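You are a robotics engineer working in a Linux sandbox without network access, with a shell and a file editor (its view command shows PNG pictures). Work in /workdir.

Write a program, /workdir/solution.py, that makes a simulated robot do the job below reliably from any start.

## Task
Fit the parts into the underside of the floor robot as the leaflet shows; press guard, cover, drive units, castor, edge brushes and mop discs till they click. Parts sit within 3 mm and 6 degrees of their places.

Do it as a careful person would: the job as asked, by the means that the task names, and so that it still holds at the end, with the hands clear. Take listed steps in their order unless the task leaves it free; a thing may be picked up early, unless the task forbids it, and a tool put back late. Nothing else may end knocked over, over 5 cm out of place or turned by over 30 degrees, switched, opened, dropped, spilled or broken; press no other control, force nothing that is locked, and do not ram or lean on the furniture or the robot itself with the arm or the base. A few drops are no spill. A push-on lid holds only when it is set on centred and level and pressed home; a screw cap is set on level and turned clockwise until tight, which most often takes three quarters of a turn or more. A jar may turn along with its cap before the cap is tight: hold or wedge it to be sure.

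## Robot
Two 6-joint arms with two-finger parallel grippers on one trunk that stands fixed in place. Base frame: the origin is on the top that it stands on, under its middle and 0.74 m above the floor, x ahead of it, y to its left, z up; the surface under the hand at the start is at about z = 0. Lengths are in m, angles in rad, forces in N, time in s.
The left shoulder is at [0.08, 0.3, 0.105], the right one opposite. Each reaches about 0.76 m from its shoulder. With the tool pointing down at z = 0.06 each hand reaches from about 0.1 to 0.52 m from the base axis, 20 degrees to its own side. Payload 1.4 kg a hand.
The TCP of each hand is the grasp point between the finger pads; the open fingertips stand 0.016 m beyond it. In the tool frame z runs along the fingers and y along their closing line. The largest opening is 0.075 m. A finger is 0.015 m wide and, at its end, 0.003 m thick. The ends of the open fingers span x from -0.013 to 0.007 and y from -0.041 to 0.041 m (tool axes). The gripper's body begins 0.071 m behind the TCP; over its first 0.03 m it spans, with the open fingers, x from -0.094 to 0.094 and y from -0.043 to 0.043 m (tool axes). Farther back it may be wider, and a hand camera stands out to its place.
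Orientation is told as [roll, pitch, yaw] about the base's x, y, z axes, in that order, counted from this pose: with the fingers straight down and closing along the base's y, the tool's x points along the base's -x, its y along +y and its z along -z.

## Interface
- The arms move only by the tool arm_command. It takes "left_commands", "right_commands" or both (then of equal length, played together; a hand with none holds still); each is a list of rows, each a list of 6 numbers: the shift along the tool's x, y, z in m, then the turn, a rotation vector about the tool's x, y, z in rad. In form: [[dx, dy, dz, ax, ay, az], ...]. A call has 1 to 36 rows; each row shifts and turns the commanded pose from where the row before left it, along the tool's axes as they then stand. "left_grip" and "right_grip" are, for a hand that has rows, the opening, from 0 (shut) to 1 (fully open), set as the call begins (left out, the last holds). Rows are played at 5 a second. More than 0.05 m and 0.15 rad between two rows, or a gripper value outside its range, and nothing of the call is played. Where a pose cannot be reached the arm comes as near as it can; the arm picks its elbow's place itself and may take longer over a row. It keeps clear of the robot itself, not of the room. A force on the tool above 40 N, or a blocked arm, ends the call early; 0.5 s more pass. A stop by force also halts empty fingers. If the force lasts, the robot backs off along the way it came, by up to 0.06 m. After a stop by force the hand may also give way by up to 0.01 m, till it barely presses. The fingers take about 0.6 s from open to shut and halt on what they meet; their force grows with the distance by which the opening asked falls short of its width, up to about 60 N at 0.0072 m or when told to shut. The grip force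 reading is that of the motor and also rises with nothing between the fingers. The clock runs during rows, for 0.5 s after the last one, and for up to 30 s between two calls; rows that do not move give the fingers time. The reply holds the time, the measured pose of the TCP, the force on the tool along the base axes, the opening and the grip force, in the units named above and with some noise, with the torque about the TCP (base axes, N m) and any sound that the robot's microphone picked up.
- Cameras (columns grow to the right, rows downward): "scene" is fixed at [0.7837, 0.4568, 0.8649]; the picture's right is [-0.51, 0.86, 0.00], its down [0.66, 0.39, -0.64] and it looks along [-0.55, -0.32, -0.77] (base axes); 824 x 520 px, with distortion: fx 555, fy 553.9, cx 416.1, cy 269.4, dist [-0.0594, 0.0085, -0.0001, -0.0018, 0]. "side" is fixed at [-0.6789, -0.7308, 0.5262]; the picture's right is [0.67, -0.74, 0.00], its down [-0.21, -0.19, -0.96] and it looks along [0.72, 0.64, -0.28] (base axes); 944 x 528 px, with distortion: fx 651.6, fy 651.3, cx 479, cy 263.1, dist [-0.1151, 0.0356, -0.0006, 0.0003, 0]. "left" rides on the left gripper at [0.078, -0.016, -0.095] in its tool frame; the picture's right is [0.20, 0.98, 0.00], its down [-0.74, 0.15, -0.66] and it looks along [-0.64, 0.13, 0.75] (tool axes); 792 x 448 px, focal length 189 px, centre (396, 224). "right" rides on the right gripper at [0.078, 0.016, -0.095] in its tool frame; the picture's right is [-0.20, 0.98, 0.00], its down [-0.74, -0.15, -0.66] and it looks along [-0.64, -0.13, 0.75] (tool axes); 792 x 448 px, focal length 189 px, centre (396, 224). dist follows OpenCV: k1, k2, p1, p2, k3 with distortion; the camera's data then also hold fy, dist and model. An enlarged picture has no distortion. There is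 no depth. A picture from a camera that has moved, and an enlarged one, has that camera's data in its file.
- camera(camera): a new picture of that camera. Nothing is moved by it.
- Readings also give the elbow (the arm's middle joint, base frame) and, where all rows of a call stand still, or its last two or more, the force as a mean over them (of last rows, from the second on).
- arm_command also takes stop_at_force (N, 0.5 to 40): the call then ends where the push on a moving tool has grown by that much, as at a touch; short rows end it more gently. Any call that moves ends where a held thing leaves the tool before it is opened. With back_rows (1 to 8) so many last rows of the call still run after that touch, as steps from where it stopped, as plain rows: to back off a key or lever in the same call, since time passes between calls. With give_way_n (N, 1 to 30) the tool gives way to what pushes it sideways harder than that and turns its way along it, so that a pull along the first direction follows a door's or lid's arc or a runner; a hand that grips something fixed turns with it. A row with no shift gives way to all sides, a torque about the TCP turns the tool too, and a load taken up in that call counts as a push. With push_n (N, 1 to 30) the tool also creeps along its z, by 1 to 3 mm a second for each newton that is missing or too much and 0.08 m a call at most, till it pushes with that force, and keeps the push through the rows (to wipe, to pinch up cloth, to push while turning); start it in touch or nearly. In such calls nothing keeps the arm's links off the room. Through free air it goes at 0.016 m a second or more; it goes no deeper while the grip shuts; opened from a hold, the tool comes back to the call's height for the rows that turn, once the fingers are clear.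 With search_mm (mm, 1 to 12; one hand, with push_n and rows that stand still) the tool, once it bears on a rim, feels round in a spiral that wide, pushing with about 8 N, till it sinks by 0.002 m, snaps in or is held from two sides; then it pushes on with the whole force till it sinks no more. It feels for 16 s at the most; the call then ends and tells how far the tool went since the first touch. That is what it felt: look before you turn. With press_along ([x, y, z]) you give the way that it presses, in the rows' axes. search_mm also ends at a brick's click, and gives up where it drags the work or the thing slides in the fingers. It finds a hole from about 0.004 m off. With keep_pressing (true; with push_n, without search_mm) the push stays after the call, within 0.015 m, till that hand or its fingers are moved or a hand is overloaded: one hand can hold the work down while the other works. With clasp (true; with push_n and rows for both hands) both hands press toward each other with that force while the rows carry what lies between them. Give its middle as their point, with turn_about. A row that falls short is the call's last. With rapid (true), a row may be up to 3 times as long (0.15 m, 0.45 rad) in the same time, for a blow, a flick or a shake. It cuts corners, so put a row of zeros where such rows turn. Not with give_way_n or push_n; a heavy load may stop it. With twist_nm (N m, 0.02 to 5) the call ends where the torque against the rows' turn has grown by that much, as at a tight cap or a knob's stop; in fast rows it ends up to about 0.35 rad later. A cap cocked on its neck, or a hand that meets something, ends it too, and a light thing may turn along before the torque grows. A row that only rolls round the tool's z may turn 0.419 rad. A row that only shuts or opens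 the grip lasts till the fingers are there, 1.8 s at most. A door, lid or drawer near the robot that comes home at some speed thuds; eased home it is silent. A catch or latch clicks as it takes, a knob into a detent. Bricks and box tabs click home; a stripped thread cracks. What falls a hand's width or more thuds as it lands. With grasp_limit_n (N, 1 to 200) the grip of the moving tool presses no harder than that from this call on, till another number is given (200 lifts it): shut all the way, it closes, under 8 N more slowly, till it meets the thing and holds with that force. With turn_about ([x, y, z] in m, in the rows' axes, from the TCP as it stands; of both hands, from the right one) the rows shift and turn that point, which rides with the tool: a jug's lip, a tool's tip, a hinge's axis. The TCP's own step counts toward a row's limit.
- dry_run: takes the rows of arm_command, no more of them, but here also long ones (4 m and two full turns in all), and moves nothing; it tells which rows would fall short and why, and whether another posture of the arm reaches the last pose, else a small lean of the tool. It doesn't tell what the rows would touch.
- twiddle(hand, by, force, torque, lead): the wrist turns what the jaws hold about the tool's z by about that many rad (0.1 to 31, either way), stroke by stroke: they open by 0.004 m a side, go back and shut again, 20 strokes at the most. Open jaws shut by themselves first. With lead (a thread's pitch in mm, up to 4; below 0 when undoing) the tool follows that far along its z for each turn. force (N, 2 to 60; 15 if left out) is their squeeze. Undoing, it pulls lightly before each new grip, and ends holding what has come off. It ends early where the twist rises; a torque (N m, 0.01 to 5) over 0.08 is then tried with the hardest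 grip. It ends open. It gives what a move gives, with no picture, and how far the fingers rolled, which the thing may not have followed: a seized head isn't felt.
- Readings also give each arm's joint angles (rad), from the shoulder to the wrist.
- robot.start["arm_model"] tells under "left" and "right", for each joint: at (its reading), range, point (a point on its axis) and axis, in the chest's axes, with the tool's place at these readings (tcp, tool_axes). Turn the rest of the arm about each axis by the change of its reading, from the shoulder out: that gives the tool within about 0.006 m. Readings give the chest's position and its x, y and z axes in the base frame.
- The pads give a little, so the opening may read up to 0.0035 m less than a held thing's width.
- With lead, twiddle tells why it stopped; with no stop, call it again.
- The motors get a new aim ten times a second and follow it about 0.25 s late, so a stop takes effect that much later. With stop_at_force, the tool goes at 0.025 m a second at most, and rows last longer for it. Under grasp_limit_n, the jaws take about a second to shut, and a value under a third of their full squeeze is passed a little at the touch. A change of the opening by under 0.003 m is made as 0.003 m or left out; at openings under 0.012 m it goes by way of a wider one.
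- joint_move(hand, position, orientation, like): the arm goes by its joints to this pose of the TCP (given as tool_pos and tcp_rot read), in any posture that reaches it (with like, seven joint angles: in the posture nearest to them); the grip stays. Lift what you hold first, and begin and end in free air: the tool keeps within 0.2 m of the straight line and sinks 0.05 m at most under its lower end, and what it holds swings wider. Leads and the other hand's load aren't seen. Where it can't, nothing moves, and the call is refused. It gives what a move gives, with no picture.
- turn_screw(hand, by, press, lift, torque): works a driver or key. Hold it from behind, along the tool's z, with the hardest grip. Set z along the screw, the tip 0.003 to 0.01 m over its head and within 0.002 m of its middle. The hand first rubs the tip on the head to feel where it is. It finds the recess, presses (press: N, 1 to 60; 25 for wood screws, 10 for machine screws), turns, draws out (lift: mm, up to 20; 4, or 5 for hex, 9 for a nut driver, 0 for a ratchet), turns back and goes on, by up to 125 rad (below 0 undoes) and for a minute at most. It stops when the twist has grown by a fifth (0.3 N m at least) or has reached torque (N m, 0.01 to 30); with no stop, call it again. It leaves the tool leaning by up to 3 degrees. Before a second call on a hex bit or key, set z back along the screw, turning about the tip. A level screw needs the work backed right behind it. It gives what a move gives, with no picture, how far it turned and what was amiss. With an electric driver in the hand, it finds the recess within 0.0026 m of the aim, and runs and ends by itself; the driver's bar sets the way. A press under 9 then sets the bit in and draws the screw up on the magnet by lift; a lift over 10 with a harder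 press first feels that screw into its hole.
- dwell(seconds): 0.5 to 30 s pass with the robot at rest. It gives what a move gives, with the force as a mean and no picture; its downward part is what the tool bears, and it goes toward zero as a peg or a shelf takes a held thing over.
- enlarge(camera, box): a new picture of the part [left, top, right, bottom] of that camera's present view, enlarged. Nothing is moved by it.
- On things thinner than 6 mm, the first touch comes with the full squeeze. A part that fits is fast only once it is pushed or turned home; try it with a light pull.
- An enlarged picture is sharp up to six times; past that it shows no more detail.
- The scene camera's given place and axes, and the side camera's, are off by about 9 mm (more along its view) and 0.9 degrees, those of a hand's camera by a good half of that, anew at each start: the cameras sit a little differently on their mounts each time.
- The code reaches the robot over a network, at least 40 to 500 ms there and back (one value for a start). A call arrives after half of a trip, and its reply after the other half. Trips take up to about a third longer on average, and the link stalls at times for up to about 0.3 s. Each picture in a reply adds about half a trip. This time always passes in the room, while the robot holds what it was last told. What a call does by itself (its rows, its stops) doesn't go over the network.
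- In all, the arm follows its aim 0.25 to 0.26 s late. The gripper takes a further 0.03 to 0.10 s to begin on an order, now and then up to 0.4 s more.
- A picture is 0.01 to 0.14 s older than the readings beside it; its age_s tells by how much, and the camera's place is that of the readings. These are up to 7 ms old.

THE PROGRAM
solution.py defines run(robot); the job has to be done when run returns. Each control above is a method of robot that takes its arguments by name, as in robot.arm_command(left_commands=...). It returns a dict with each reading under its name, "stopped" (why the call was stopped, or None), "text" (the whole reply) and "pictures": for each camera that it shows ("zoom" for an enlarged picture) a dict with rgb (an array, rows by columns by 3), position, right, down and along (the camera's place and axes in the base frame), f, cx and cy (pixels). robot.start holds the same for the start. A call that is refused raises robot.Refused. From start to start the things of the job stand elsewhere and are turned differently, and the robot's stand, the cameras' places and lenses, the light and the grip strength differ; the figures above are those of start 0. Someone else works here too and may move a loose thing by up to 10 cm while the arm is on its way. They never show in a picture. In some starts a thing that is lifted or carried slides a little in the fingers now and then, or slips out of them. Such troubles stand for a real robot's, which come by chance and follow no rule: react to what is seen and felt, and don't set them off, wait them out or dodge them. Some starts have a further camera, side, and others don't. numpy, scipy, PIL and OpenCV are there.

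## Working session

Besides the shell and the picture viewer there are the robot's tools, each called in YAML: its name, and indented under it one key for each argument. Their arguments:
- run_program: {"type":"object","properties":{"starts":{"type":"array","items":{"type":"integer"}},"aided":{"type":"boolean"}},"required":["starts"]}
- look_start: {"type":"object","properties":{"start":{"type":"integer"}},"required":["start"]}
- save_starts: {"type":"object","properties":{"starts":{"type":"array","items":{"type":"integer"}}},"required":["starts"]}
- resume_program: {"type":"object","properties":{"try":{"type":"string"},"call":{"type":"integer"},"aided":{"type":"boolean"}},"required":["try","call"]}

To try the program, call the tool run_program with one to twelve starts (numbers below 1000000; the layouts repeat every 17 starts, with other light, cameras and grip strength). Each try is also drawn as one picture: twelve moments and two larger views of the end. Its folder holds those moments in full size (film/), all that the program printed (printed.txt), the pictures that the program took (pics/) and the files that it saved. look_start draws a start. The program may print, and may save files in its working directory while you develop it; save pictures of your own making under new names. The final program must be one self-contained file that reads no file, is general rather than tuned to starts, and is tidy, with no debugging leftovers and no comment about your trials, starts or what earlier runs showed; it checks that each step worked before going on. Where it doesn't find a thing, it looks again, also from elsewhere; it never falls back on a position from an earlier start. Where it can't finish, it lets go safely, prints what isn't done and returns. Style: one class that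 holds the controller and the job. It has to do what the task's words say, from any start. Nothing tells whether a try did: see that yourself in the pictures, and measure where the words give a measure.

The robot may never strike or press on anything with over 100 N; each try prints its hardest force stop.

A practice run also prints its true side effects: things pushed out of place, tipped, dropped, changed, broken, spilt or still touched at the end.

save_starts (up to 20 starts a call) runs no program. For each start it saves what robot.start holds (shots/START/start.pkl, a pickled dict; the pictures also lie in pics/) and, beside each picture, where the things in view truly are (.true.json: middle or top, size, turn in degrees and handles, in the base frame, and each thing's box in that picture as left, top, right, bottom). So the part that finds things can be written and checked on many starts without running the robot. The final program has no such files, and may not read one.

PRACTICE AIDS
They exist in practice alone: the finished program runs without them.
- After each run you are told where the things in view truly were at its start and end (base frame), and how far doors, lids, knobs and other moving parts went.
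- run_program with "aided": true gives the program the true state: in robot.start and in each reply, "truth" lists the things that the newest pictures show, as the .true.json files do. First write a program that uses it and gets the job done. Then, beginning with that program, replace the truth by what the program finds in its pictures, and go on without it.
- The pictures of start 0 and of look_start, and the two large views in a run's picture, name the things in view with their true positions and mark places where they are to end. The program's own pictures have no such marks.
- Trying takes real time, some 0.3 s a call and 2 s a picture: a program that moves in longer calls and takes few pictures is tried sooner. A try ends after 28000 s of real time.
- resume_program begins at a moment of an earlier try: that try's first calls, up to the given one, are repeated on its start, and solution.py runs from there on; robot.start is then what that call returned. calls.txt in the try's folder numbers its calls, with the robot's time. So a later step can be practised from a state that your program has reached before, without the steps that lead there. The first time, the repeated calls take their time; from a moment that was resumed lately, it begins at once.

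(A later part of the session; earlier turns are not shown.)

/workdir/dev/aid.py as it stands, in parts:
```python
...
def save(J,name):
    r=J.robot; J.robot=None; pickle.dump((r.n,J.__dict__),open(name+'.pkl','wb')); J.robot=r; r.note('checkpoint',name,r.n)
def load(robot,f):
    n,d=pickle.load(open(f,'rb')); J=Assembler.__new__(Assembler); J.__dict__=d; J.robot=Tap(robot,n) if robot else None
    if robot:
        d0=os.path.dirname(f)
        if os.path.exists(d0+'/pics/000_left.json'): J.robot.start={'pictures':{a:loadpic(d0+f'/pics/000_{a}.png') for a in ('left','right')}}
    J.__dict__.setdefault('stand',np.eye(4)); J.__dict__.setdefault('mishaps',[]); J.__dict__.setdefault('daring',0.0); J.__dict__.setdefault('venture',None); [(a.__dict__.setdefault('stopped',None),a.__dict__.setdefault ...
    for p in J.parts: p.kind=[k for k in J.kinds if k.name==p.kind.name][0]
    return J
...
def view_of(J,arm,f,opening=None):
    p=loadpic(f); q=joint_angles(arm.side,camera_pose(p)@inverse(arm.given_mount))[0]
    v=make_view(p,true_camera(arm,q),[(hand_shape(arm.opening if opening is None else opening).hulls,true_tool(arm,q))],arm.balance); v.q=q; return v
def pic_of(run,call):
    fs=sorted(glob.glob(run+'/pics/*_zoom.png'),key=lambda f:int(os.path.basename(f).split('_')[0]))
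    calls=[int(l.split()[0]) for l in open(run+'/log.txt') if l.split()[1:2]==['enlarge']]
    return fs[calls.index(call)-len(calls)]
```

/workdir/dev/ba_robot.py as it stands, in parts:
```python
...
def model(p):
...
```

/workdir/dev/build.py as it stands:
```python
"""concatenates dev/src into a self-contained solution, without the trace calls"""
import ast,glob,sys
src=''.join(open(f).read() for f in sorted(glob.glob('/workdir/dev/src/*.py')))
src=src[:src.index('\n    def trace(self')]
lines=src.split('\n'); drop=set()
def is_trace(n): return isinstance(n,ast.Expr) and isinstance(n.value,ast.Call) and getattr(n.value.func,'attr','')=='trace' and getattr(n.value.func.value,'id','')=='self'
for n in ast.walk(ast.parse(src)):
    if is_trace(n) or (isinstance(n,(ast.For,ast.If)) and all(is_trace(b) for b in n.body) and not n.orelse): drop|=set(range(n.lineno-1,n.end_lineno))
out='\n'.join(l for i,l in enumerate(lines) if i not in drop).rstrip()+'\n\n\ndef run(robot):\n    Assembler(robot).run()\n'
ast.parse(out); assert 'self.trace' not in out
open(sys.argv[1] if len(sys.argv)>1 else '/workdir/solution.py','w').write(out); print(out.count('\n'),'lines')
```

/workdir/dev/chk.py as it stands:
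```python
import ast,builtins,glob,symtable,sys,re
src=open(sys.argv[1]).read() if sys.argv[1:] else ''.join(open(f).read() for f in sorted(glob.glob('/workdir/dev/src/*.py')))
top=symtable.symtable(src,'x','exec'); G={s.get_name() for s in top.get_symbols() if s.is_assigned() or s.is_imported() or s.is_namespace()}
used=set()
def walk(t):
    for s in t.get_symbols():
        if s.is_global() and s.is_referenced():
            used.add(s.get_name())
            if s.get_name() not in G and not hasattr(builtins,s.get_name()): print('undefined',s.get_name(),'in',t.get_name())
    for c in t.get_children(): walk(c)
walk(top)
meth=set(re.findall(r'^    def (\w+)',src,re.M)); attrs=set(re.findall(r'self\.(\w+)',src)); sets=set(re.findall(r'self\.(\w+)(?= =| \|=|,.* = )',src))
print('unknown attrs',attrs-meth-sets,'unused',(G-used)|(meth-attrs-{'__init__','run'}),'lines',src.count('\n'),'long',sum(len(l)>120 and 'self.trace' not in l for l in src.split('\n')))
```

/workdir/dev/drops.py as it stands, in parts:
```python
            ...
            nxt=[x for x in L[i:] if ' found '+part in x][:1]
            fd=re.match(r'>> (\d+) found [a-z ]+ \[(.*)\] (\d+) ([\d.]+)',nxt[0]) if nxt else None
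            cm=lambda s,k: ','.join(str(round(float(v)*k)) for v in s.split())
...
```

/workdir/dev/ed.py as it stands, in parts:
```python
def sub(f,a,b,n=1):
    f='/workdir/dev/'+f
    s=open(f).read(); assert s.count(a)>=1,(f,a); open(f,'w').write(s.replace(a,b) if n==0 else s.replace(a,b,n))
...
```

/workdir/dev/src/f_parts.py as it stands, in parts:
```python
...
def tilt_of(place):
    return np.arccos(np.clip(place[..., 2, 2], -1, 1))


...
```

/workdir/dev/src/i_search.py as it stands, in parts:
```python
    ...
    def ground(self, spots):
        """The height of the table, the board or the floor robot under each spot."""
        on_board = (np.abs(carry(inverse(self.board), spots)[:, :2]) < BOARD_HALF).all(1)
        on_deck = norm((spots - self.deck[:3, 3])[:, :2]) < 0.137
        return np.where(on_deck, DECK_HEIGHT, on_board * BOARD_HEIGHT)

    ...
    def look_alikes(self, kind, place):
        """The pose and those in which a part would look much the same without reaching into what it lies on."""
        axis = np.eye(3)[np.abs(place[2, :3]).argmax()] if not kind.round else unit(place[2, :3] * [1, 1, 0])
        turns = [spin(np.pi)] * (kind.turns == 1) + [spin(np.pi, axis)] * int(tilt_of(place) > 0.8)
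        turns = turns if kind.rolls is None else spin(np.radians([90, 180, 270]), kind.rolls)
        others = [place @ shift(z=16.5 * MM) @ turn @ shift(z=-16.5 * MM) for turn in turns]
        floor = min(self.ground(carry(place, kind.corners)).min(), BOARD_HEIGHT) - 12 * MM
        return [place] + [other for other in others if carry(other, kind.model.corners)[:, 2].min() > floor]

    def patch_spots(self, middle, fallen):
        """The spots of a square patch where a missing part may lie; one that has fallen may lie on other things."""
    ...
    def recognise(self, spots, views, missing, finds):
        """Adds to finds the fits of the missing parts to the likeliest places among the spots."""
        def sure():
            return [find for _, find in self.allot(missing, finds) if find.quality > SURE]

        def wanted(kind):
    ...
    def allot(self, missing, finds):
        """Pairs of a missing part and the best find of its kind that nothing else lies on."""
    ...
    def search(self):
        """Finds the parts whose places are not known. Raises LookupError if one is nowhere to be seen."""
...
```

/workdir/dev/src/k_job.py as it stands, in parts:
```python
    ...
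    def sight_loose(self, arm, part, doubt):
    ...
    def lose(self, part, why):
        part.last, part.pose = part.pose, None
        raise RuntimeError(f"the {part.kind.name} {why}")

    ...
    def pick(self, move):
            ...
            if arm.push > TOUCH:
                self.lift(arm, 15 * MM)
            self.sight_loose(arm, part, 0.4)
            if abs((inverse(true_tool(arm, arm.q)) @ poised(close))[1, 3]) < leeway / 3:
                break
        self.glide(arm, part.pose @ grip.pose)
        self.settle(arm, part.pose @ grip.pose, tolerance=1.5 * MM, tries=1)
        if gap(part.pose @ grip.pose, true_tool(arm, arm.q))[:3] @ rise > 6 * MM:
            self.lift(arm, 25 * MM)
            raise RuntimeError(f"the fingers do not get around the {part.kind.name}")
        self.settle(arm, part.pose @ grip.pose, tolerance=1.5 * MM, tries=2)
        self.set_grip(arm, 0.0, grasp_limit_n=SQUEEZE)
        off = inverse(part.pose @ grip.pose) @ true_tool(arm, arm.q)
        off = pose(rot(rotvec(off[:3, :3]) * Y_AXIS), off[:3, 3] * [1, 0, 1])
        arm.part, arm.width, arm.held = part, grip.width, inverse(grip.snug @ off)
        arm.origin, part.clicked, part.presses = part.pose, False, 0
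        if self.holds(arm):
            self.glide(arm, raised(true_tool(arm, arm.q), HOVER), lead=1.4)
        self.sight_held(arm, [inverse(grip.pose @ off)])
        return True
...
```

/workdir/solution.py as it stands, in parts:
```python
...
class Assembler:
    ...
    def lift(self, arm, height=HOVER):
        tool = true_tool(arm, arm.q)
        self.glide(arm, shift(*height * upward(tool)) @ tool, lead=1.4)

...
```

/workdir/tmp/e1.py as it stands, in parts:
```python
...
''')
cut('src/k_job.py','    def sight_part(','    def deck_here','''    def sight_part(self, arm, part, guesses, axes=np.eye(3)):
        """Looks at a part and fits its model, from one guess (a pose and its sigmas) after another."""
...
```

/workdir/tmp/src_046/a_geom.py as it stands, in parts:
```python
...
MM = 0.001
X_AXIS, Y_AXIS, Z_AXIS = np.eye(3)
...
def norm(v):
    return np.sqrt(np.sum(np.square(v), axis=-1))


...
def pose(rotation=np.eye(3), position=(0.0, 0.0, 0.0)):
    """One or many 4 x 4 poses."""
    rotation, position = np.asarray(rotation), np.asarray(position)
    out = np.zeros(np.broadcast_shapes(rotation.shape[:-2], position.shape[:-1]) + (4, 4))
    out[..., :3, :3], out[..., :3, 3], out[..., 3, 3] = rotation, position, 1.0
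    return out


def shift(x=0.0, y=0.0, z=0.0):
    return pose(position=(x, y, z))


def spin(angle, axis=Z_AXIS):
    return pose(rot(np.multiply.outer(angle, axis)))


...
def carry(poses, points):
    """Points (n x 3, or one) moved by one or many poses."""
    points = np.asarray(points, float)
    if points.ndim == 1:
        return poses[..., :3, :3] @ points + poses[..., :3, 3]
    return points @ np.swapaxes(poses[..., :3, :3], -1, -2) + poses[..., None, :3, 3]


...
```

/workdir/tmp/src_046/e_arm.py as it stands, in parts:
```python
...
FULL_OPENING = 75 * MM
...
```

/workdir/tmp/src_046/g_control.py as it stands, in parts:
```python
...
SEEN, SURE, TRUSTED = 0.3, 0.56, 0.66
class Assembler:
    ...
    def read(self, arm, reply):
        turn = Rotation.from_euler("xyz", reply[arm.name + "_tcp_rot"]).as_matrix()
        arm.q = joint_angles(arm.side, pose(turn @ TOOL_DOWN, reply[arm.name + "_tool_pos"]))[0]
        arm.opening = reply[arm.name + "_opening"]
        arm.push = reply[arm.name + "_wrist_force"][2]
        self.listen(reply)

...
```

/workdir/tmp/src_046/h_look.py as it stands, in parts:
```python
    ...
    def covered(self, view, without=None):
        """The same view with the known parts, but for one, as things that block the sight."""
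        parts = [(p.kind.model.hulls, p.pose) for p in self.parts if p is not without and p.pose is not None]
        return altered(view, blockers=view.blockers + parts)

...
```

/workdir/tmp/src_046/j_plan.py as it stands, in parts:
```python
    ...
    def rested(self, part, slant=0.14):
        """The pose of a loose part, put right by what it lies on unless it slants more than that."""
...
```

```bash
cd /workdir/dev && cat > t6.py <<'E'
from aid import *
import sys,re
n=bad=fixed=tried=0
for run in sorted(glob.glob('/workdir/runs/04[0235]_start*'))[int(sys.argv[1])::2]:
    L=open(run+'/log.txt').read().split('\n')
    for i,l in enumerate(L):
        m=re.match(r'>> (\d+) drive unit (left|right) grip .* from \[(.*?)\]',l)
        if not m or not os.path.exists(f'{run}/c{m[1]}.pkl'): continue
        op=None
        for k in L[i+1:]:
            if k.startswith('>>'): k=None; break
            o=re.search(r' op ([\d.]+)',k); op=float(o[1]) if o else op
            if k.split()[1:2]==['enlarge']: break
        if not k or m[2] not in k: continue
        J=load(None,f'{run}/c{m[1]}.pkl'); arm=J.arms[m[2]=='right']; arm.opening=op
        at=np.array(m[3].split(),float)*MM
        ps=[p for p in J.parts if p.kind.name=='drive unit' and p.pose is not None and norm(p.pose[:3,3]-at)<.012]
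        if not ps: continue
        part=ps[0]; part.pose=J.rested(part); T=part.pose.copy(); v=view_of(J,arm,pic_of(run,int(k.split()[0])),op); J.look=lambda a,p:v
        def see(P):
            part.pose=P
            try: J.sight_loose(arm,part,1.0); return part.pose
            except RuntimeError: return None
        A=see(T)
        if A is None: continue
        n+=1
        if A[:3,2]@T[:3,2]<.8: bad+=1; print('changed',run[-12:],m[1],T[2,:3].round(1),A[2,:3].round(1),flush=True); continue
        if n%3==0:
            B=see(A@shift(z=.0165)@spin(np.pi/2*(1,-1)[n%2],Y_AXIS)@shift(z=-.0165)); tried+=1; ok=B is None or B[:3,2]@A[:3,2]>.8; fixed+=ok
            if not ok: print('stuck',run[-12:],m[1],A[2,:3].round(1),B[2,:3].round(1),flush=True)
print('looks',n,'changed',bad,'wrong start put right',fixed,'of',tried)
E
(timeout 560 python t6.py 0 > ../tmp/r0.txt 2>&1 &  timeout 560 python t6.py 1 > ../tmp/r1.txt 2>&1; wait); cat ../tmp/r0.txt ../tmp/r1.txt
```

```text
stuck 040_start286 347 [-1.  -0.3 -0.1] [ 1.  -0.3  0.1]
stuck 040_start292 459 [0. 0. 1.] [-1. -0.  0.]
stuck 040_start292 574 [-1.  0. -0.] [1. 0. 0.]
stuck 042_start314 461 [ 1. -0.  0.] [-0.1 -0.  -1. ]
stuck 042_start314 567 [-1.  0.  0.] [ 0.1  0.  -1. ]
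stuck 042_start318 516 [ 0. -0.  1.] [-1.   0.1 -0. ]
stuck 043_start320 332 [ 1.   0.3 -0.1] [-0.1  0.3 -1. ]
stuck 043_start322 461 [-1. -0. -0.] [ 1. -0.  0.]
stuck 043_start330 299 [-1.  0.  0.] [ 0.1  0.  -1. ]
stuck 045_start338 455 [-0.9 -0.1 -0.4] [ 0.5 -0.1 -0.9]
changed 045_start338 512 [-0.  -0.7 -0.7] [-0.7 -0.7 -0.1]
looks 123 changed 1 wrong start put right 31 of 41
stuck 040_start285 607 [-1.  0. -0.] [ 0. -0. -1.]
stuck 040_start287 305 [-1.  0.  0.] [ 0.1  0.  -1. ]
stuck 040_start293 401 [ 1. -0. -0.] [-0.1 -0.  -1. ]
stuck 042_start315 290 [-1.  0.  0.] [ 0.1 -0.  -1. ]
stuck 042_start317 712 [-1.  -0.2  0. ] [ 0.1 -0.2 -1. ]
stuck 042_start319 588 [ 0.1 -0.  -1. ] [-1. -0. -0.]
changed 042_start319 617 [ 0.1 -0.1 -1. ] [-1. -0.  0.]
stuck 043_start331 404 [-1.  0.  0.] [ 0.1  0.  -1. ]
stuck 045_start344 330 [-0. -0.  1.] [ 1. -0.  0.]
looks 125 changed 1 wrong start put right 33 of 41
```

```bash
cd /workdir && grep -E '^>>' runs/045_start338/log.txt | grep -nE 'drive|TROUBLE' | cut -c1-170; sed -n '/^>> 512 drive/,+14p' runs/045_start338/log.txt | cut -c1-170; ls runs/045_start338/v05[12]*; grep -E '^>>' runs/042_start319/log.txt | grep -E 'drive|TROUBLE' | cut -c1-170 | tail -22
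```

```text
7:>> 127 patch 1 [ 0.35 -0.19  0.  ] 2 [('roller gu', 0.77), ('filter', 0.74), ('drive uni', 0.72), ('edge brus', 0.65), ('dust box', 0.47), ('brush rol', 0.44), ('batter
8:>> 131 patch 2 [0.34 0.05 0.  ] 2 [('roller gu', 0.77), ('filter', 0.74), ('drive uni', 0.72), ('dust box', 0.68), ('edge brus', 0.65), ('drive uni', 0.59), ('brush rol
9:>> 138 patch 3 [0.33 0.29 0.  ] 2 [('roller gu', 0.77), ('battery', 0.76), ('filter', 0.74), ('drive uni', 0.72), ('dust box', 0.68), ('edge brus', 0.65), ('drive uni',
10:>> 142 patch 4 [0.1  0.52 0.  ] 2 [('roller gu', 0.77), ('battery', 0.76), ('filter', 0.74), ('drive uni', 0.72), ('battery c', 0.7), ('dust box', 0.68), ('edge brus',
11:>> 149 patch 5 [ 0.13 -0.2   0.  ] 2 [('roller gu', 0.77), ('battery', 0.76), ('filter', 0.74), ('mop disc', 0.72), ('drive uni', 0.72), ('battery c', 0.7), ('dust box
12:>> 156 patch 6 [0.12 0.04 0.  ] 2 [('roller gu', 0.77), ('battery', 0.76), ('filter', 0.74), ('mop disc', 0.72), ('drive uni', 0.72), ('battery c', 0.7), ('dust box', 
13:>> 160 patch 7 [0.11 0.28 0.  ] 2 [('roller gu', 0.77), ('battery', 0.76), ('filter', 0.74), ('mop disc', 0.72), ('drive uni', 0.72), ('battery c', 0.7), ('dust box', 
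14:>> 165 patch 8 [0.54 0.54 0.  ] 2 [('roller gu', 0.77), ('battery', 0.76), ('filter', 0.74), ('mop disc', 0.72), ('drive uni', 0.72), ('battery c', 0.7), ('dust box', 
15:>> 171 patch 9 [ 0.57 -0.18  0.  ] 2 [('roller gu', 0.77), ('battery', 0.76), ('filter', 0.74), ('mop disc', 0.72), ('drive uni', 0.72), ('battery c', 0.7), ('dust box
21:>> 178 found drive unit [ 358. -219.   23.] 104 0.72
27:>> 178 found drive unit [496. -25.  26.] 90 0.59
31:>> 226 TROUBLE the roller guard is not where it was
39:>> 360 drive unit right grip [ -9.   3.  -6. -16. -89. -16.] cost 0.0 total 5.8 from [496. -25.  26.] tilt 90 to [ 270. -146.   26.] tilt 90
41:>> 384 drive unit left grip [ 7.  0. -4. 35. 35. 85.] cost 0.4 total 4.4 from [ 270. -146.   26.] tilt 90 to [240. 400.  12.] tilt 0
43:>> 412 drive unit left grip [0. 0. 0. 0. 0. 0.] cost 0.0 total 1.1 from [240. 400.  12.] tilt 0 to seat
44:>> 455 drive unit right grip [ 10.   0. -11.  69.  69.  69.] cost 0.4 total 6.4 from [ 358. -219.   23.] tilt 104 to [ 270. -134.   26.] tilt 90
45:>> 465 TROUBLE the fingers do not get around the drive unit
46:>> 470 drive unit right grip [ -9.   0. -14. -84. -84.  59.] cost 0.4 total 6.5 from [ 358. -219.   28.] tilt 112 to [ 270. -146.   26.] tilt 90
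47:>> 490 TROUBLE the right arm was stopped on its way
48:>> 506 patch 0 [ 0.27 -0.15  0.  ] 2 [('drive uni', 0.61)]
49:>> 506 found drive unit [ 279. -151.   57.] 136 0.61
50:>> 506 drive unit right grip [  0.  -9. -15. 110.   0.   0.] cost 0.0 total 4.7 from [ 279. -149.   61.] tilt 136 to [263. -13.  47.] tilt 90
51:>> 512 drive unit right grip [  0.  -9. -15. 110.   0.   0.] cost 0.0 total 4.7 from [ 260. -138.   61.] tilt 136 to [263. -13.  47.] tilt 90
52:>> 522 TROUBLE the drive unit is not where it was
53:>> 536 patch 0 [ 0.27 -0.14  0.  ] 2 [('drive uni', 0.68)]
54:>> 536 found drive unit [ 263. -159.   23.] 87 0.68
55:>> 536 drive unit left grip [ 7.  0. -4. 35. 35. 85.] cost 0.4 total 5.0 from [ 263. -160.   26.] tilt 90 to [240. 400.  12.] tilt 0
57:>> 564 drive unit left grip [ 0. -2.  1. 10.  0.  0.] cost 0.0 total 1.3 from [240. 400.  12.] tilt 0 to seat
58:>> 578 drive unit left grip [ 0. -2.  6. 25. -1.  0.] cost 0.0 total 1.4 from [247. 412.  51.] tilt 16 to seat
>> 512 drive unit right grip [  0.  -9. -15. 110.   0.   0.] cost 0.0 total 4.7 from [ 260. -138.   61.] tilt 136 to [263. -13.  47.] tilt 90
513 arm_command right_commands=4 z 120.6 F [0.8, 1.5, 0.2] op 0.0449 0.1  
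514 enlarge camera=right box=[216  31 521 204]  
    part q 0.47 c 0.50 e 0.66 s 0.57 n 111 [ 6.3 -2.  -0.9  4.1  0.2 -8. ] [0.31, 0.16, 0.31, 0.3]
515 enlarge camera=right box=[130   0 569 248]  
    part q 0.50 c 0.52 e 0.70 s 0.64 n 109 [ 7.8 -2.4  0.   2.8 -5.2 -8. ] [0.35, 0.23, 0.34, 0.34]
516 enlarge camera=right box=[147   0 565 236]  
    part q 0.41 c 0.58 e 0.53 s 0.49 n 109 [-0.9  2.1 -5.  -1.7  0.1  2.4] [0.17, 0.21, 0.13, 0.13]
517 arm_command right_commands=9 z 83.3 F [1.0, 0.2, 0.5] op 0.0449 0.1  
518 arm_command right_commands=3 z 84.0 F [0.8, 0.6, 0.8] op 0.0449 0.0  
519 arm_command right_commands=3 z 83.9 F [0.7, 0.6, 1.0] op 0.0449 0.1  
520 enlarge camera=right box=[235  89 506 242]  
    part q 0.18 c 0.39 e 0.30 s 0.20 n 114 [-1.1  4.1 -0.4  2.  -2.2 -2.1] [0.03, 0.05]
521 enlarge camera=right box=[185  54 552 262]  
    part q 0.31 c 0.47 e 0.45 s 0.31 n 52 [-13.6   9.   -0.3  -0.4  -0.7   0. ] [0.07, 0.14]
runs/045_start338/v0510_part.jpg
runs/045_start338/v0511_part.jpg
runs/045_start338/v0512_part.jpg
runs/045_start338/v0514_part.jpg
runs/045_start338/v0515_part.jpg
runs/045_start338/v0516_part.jpg
runs/045_start338/v0520_part.jpg
runs/045_start338/v0521_part.jpg
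runs/045_start338/v0522_part.jpg
runs/045_start338/v0528_deck.jpg
>> 588 drive unit right grip [  -0.    8.  -18. -130.   -0.   -0.] cost 0.0 total 5.6 from [ 319. -290.   51.] tilt 162 to [223.  17.  47.] tilt 90
>> 594 drive unit right grip [  -0.    3.  -22. -165.   -0.   -0.] cost 0.0 total 6.3 from [ 321. -300.   38.] tilt 165 to [113. -93.  48.] tilt 146
>> 605 TROUBLE the fingers do not get around the drive unit
>> 611 drive unit right grip [  0.  -7. -19. 135.   0.   0.] cost 0.0 total 6.4 from [ 319. -306.   38.] tilt 160 to [ 253. -377.   35.] tilt 90
>> 617 drive unit right grip [  0.  -6. -20. 140.   0.   0.] cost 0.0 total 6.3 from [ 339. -290.   36.] tilt 173 to [ 390. -186.   47.] tilt 90
>> 633 INJECTED DROP drive unit [ 0.36 -0.27  0.09]
>> 633 TROUBLE the drive unit is not held as it should be
>> 651 patch 0 [ 0.35 -0.29  0.  ] 2 [('drive uni', 0.61)]
>> 651 found drive unit [ 409. -276.   14.] 91 0.61
>> 651 drive unit right grip [-10.  -0.  -6.   0. -90.   0.] cost 0.0 total 6.2 from [ 409. -276.   20.] tilt 91 to [ 416. -360.   14.] tilt 90
>> 670 drive unit right grip [ 7.  0. -4. 35. 35. 85.] cost 0.4 total 4.9 from [ 416. -360.   14.] tilt 90 to [ 420. -200.   12.] tilt 0
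>> 699 drive unit right grip [ -0.   3.   1. -20.  -0.   0.] cost 0.0 total 1.6 from [ 420. -200.   12.] tilt 0 to seat
>> 761 drive unit right grip [   9.    3.   -6. -116.  -20. -116.] cost 0.0 total 7.3 from [118.   6.  14.] tilt 90 to [ 293. -307.   14.] tilt 90
>> 775 TROUBLE the fingers do not get around the drive unit
>> 780 drive unit left grip [   9.    3.   -6. -116.  -20. -116.] cost 0.0 total 7.3 from [115.   9.  14.] tilt 90 to [413. 453.  26.] tilt 90
>> 800 drive unit left grip [ 7.  0. -4. 35. 35. 85.] cost 0.4 total 4.5 from [413. 453.  26.] tilt 90 to [300. 400.  12.] tilt 0
>> 824 drive unit left grip [0. 0. 0. 0. 0. 0.] cost 0.0 total 1.1 from [300. 400.  12.] tilt 0 to seat
>> 889 TROUBLE the right arm was stopped on its way
>> 922 TROUBLE the right arm was stopped on its way
>> 1078 TROUBLE the left arm was stopped on its way
>> 1287 TROUBLE the left arm was stopped on its way
>> 1315 TROUBLE the left arm was stopped on its way
```

```bash
cd /workdir/dev && cat > e.py <<'E'
from ed import *
sub('src/i_search.py','''        others = [place @ shift(z=16.5 * MM) @ turn @ shift(z=-16.5 * MM) for turn in turns]
''','''        places = [place] + [place @ shift(z=16.5 * MM) @ turn @ shift(z=-16.5 * MM) for turn in turns]
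''')
sub('src/i_search.py','''        return [place] + [other for other in others if carry(other, kind.model.corners)[:, 2].min() > floor]
''','''        return [each for each in places if carry(each, kind.model.corners)[:, 2].min() > floor] or [place]
''')
sub('src/i_search.py','''The pose and those in which a part would look much the same without reaching into what it lies on.''','''The pose and those in which a part would look much the same, less any that reach into the ground.''')
sub('src/i_search.py','''            return [find for _, find in self.allot(missing, finds) if find.quality > SURE]
''','''            return [find for part, find in self.allot(missing, finds)
                    if find.quality > (SURE if part.last is None else TRUSTED)]
''')
E
python e.py && python chk.py; cat regress.py; cat > t7.py <<'E'
# replays the first patch of each search for a lost part, on the saved pictures
from aid import *
import sys,re
for run in sorted(glob.glob('/workdir/runs/04[0235]_start*'))[int(sys.argv[1])::2]:
    L=open(run+'/log.txt').read().split('\n'); cp=None; enl=[]; op={}
    for i,l in enumerate(L):
        w=l.split()
        if l.startswith('checkpoint'): cp=w[1]; enl=[]
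        if w[1:2]==['enlarge']: enl.append((int(w[0]),w[2][7:]))
        if re.match(r'>> \d+ patch 0 ',l) and cp:
            J=load(None,f'{run}/{cp}.pkl'); missing=[p for p in J.parts if p.pose is None]
            if len(missing)!=1 or missing[0].last is None or len(enl)!=2: continue
            views=[]
            for n,a in enl:
                arm=J.arms[a=='right']; v=J.covered(view_of(J,arm,pic_of(run,n),FULL_OPENING)); v.blockers.append((J.deck_model.hulls,J.deck)); views.append(v)
            finds=[]; t=time.time(); J.recognise(J.patch_spots(missing[0].last[:3,3]*[1,1,0],True),views,missing,finds)
            old=next((k for k in L[i:] if ' found ' in k),'')
            pairs=J.allot(missing,finds)
            for _,f in pairs:
                o=re.search(r'\[(.*)\] (\d+) ([\d.]+)',old); same=o and norm(np.array(o[1].split(),float)-f.pose[:3,3]*1e3)<9 and abs(int(o[2])-np.degrees(tilt_of(f.pose)))<15
                print('same' if same else 'DIFF',run[-12:],w[1],f.kind.name,(f.pose[:3,3]*1e3).round(),round(np.degrees(tilt_of(f.pose))),round(f.quality,2),'| was',old[old.find('['):],f'{time.time()-t:.0f}s',flush=True)
E
(timeout 560 python t7.py 0 > ../tmp/r0.txt 2>&1 &  timeout 560 python t7.py 1 > ../tmp/r1.txt 2>&1; wait); cat ../tmp/r0.txt ../tmp/r1.txt | grep -c ^same; cat ../tmp/r0.txt ../tmp/r1.txt | grep -v ^same
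```

```text
unknown attrs set() unused {'section', 'misfit', 'Assembler'} lines 2071 long 0
from aid import *
import re,sys
def data(run):
    L=open(run+'/log.txt').read().split('\n')
    calls=[int(l.split()[0]) for l in L if l.split()[1:2]==['enlarge']]
    fs=sorted(glob.glob(run+'/pics/*_zoom.png'),key=lambda f:int(os.path.basename(f).split('_')[0]))
    i=[i for i,l in enumerate(L) if l.startswith('checkpoint')][0]; J=load(None,f'{run}/{L[i].split()[1]}.pkl'); out=[]; pics=[]
    for l in L[i:]:
        if l.split()[1:2]==['enlarge']: pics.append(('right' in l,fs[calls.index(int(l.split()[0]))-len(calls)]))
        m=re.match(r'>> \d+ patch \d+ \[(.*?)\] (\d)',l)
        if m:
            if int(m.group(2)): out.append((np.array(m.group(1).split(),float),pics[-int(m.group(2)):]))
            pics=[]
        if ' found ' in l or len(out)>=12: break
    return J,out
for run in sorted(sum([glob.glob('/workdir/runs/'+a) for a in sys.argv[1:]],[])):
    n=int(run.split('start')[1]); J,D=data(run); P=J.parts; B=J.board; Lf=J.leaflet; adopt(J,all_truth(n)); TP=J.parts; J.parts=P; J.board=B; J.leaflet=Lf
    t0=time.time(); F=[]
    for i,(m,pics) in enumerate(D):
        vs=[view_of(J,J.arms[a],f,.075) for a,f in pics]
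        for v in vs: v.blockers.append((J.deck_model.hulls,J.deck))
        m=min(J.patches(),key=lambda p:norm(p-m))
        J.recognise(J.patch_spots(m,False),vs,P,F)
    A=J.allot(P,F); out=[]
    for p in sorted(TP,key=lambda p:J.kinds.index(p.kind)):
        k=p.kind; g=[f for _,f in A if f.kind is k and norm(gap(f.pose,p.pose,k.model.centre)[:3])<.02]
        out.append(f'{g[0].quality*100:.0f}' if g else k.name+':MISS')
    bad=sorted([(round(float(f.quality),2),f.kind.name[:9],any(f is g for _,g in A)) for f in F if not any(f.kind is p.kind and norm(gap(f.pose,p.pose,f.kind.model.centre)[:3])<.03 for p in TP)])[::-1][:2]
    print(n,f't{time.time()-t0:.0f} p{len(D)}',*out,bad,flush=True)
138
DIFF 042_start308 548 castor [ 354. -120.  108.] 99 0.42 | was  3s
DIFF 042_start310 902 filter [262. -95.  17.] 1 0.38 | was  1s
DIFF 042_start312 571 drive unit [399. 180. 102.] 91 0.69 | was [404. 201. 138.] 138 0.58 3s
DIFF 042_start314 957 dust box [ 314. -342.   10.] 5 0.7 | was [ 289. -340.   36.] 89 0.59 3s
DIFF 042_start316 275 battery [ 336. -131.   99.] 147 0.6 | was [ 335. -131.   93.] 165 0.6 7s
DIFF 042_start316 316 battery [ 336. -122.   73.] 15 0.56 | was [ 335. -132.   93.] 165 0.6 6s
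DIFF 042_start318 256 battery [ 398. -219.   94.] 166 0.58 | was [ 397. -213.   76.] 39 0.69 8s
DIFF 045_start338 506 drive unit [ 265. -160.   25.] 87 0.67 | was [ 279. -151.   57.] 136 0.61 3s
DIFF 042_start311 708 castor [ 265. -180.   55.] 45 0.33 | was [ -62. -169.   15.] 90 0.66 2s
DIFF 042_start315 330 drive unit [502. -16.  53.] 156 0.58 | was [507. -26.  57.] 155 0.57 8s
DIFF 042_start315 347 drive unit [497. -14.  48.] 164 0.48 | was [507. -13.  25.] 59 0.61 8s
DIFF 042_start319 582 drive unit [ 336. -292.   16.] 90 0.67 | was [ 326. -311.   39.] 147 0.61 3s
DIFF 042_start319 651 drive unit [ 403. -279.   24.] 95 0.61 | was [ 409. -276.   14.] 91 0.61 6s
DIFF 045_start341 431 brush roller [497. 156.  12.] 10 0.45 | was [500. 161.   5.] 8 0.57 10s
```

```bash
cd /workdir/dev && cat > e.py <<'E'
from ed import *
sub('src/k_job.py','''            self.lift(arm, 25 * MM)
            raise RuntimeError(f"the fingers do not''','''            self.lift(arm, 25 * MM)
            if len(self.mishaps) % 4 == 3:
                self.lose(part, "may lie otherwise than it seemed")
            raise RuntimeError(f"the fingers do not''')
E
python e.py && cd .. && python dev/build.py && python dev/chk.py solution.py && diff tmp/solution_046.py solution.py; grep -nE "trace|open\(|pickle|import " solution.py
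```

```text
2056 lines
unknown attrs set() unused {'run', 'misfit', 'section'} lines 2056 long 0
843c843
<               rolls=False, span=5, sketch=None):
---
>               rolls=None, span=5, sketch=None):
848,849c848,849
<     rolls: all its sides look alike. span: the opening of the fingertips that press on its top.
<     sketch: a simpler model to search with.
---
>     rolls: the axis around which its four sides look much alike. sketch: a simpler model to search with.
>     span: the opening of the fingertips that press on its top.
878c878
<                   [(0, 68, -24)], 0, span=15, sides=[LYING, UPENDED], falls=[ALONG_X], rolls=True),
---
>                   [(0, 68, -24)], 0, span=15, sides=[LYING, UPENDED], falls=[ALONG_X], rolls=X_AXIS),
886c886
<                   falls=spin(np.radians([90, 146.5]), X_AXIS)),
---
>                   falls=spin(np.radians([90, 146.5]), X_AXIS), rolls=Y_AXIS),
918,925d917
< def look_alikes(kind, place):
<     """The pose and those in which a part would look much the same."""
<     axis = np.eye(3)[np.abs(place[2, :3]).argmax()] if not kind.round else unit(place[2, :3] * [1, 1, 0])
<     turns = [spin(np.pi)] * (kind.turns == 1) + [spin(np.pi, axis)] * int(tilt_of(place) > 0.8)
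<     turns = [LYING, UPENDED, inverse(LYING)] if kind.rolls else turns
<     return [place] + [place @ shift(z=16.5 * MM) @ turn @ shift(z=-16.5 * MM) for turn in turns]
< 
< 
1421a1414,1422
>     def look_alikes(self, kind, place):
>         """The pose and those in which a part would look much the same, less any that reach into the ground."""
>         axis = np.eye(3)[np.abs(place[2, :3]).argmax()] if not kind.round else unit(place[2, :3] * [1, 1, 0])
>         turns = [spin(np.pi)] * (kind.turns == 1) + [spin(np.pi, axis)] * int(tilt_of(place) > 0.8)
>         turns = turns if kind.rolls is None else spin(np.radians([90, 180, 270]), kind.rolls)
>         places = [place] + [place @ shift(z=16.5 * MM) @ turn @ shift(z=-16.5 * MM) for turn in turns]
>         floor = min(self.ground(carry(place, kind.corners)).min(), BOARD_HEIGHT) - 12 * MM
>         return [each for each in places if carry(each, kind.model.corners)[:, 2].min() > floor] or [place]
> 
1451c1452
<         places = look_alikes(kind, place)
---
>         places = self.look_alikes(kind, place)
1459c1460,1461
<             return [find for _, find in self.allot(missing, finds) if find.quality > SURE]
---
>             return [find for part, find in self.allot(missing, finds)
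>                     if find.quality > (SURE if part.last is None else TRUSTED)]
1725c1727
<             fits += [verify(kind.model, other, view) for other in look_alikes(kind, likeliest) if any_way]
---
>             fits += [verify(kind.model, other, view) for other in self.look_alikes(kind, likeliest) if any_way]
1811a1814,1815
>             if len(self.mishaps) % 4 == 3:
>                 self.lose(part, "may lie otherwise than it seemed")
8:from contextlib import suppress
9:from itertools import product
10:from types import SimpleNamespace as Record
12:import cv2
13:import numpy as np
14:from scipy.optimize import least_squares
15:from scipy.sparse.csgraph import dijkstra
16:from scipy.spatial.transform import Rotation
1359:        margin = 2 * np.sqrt(np.trace(covariance[:3, :3]))
```

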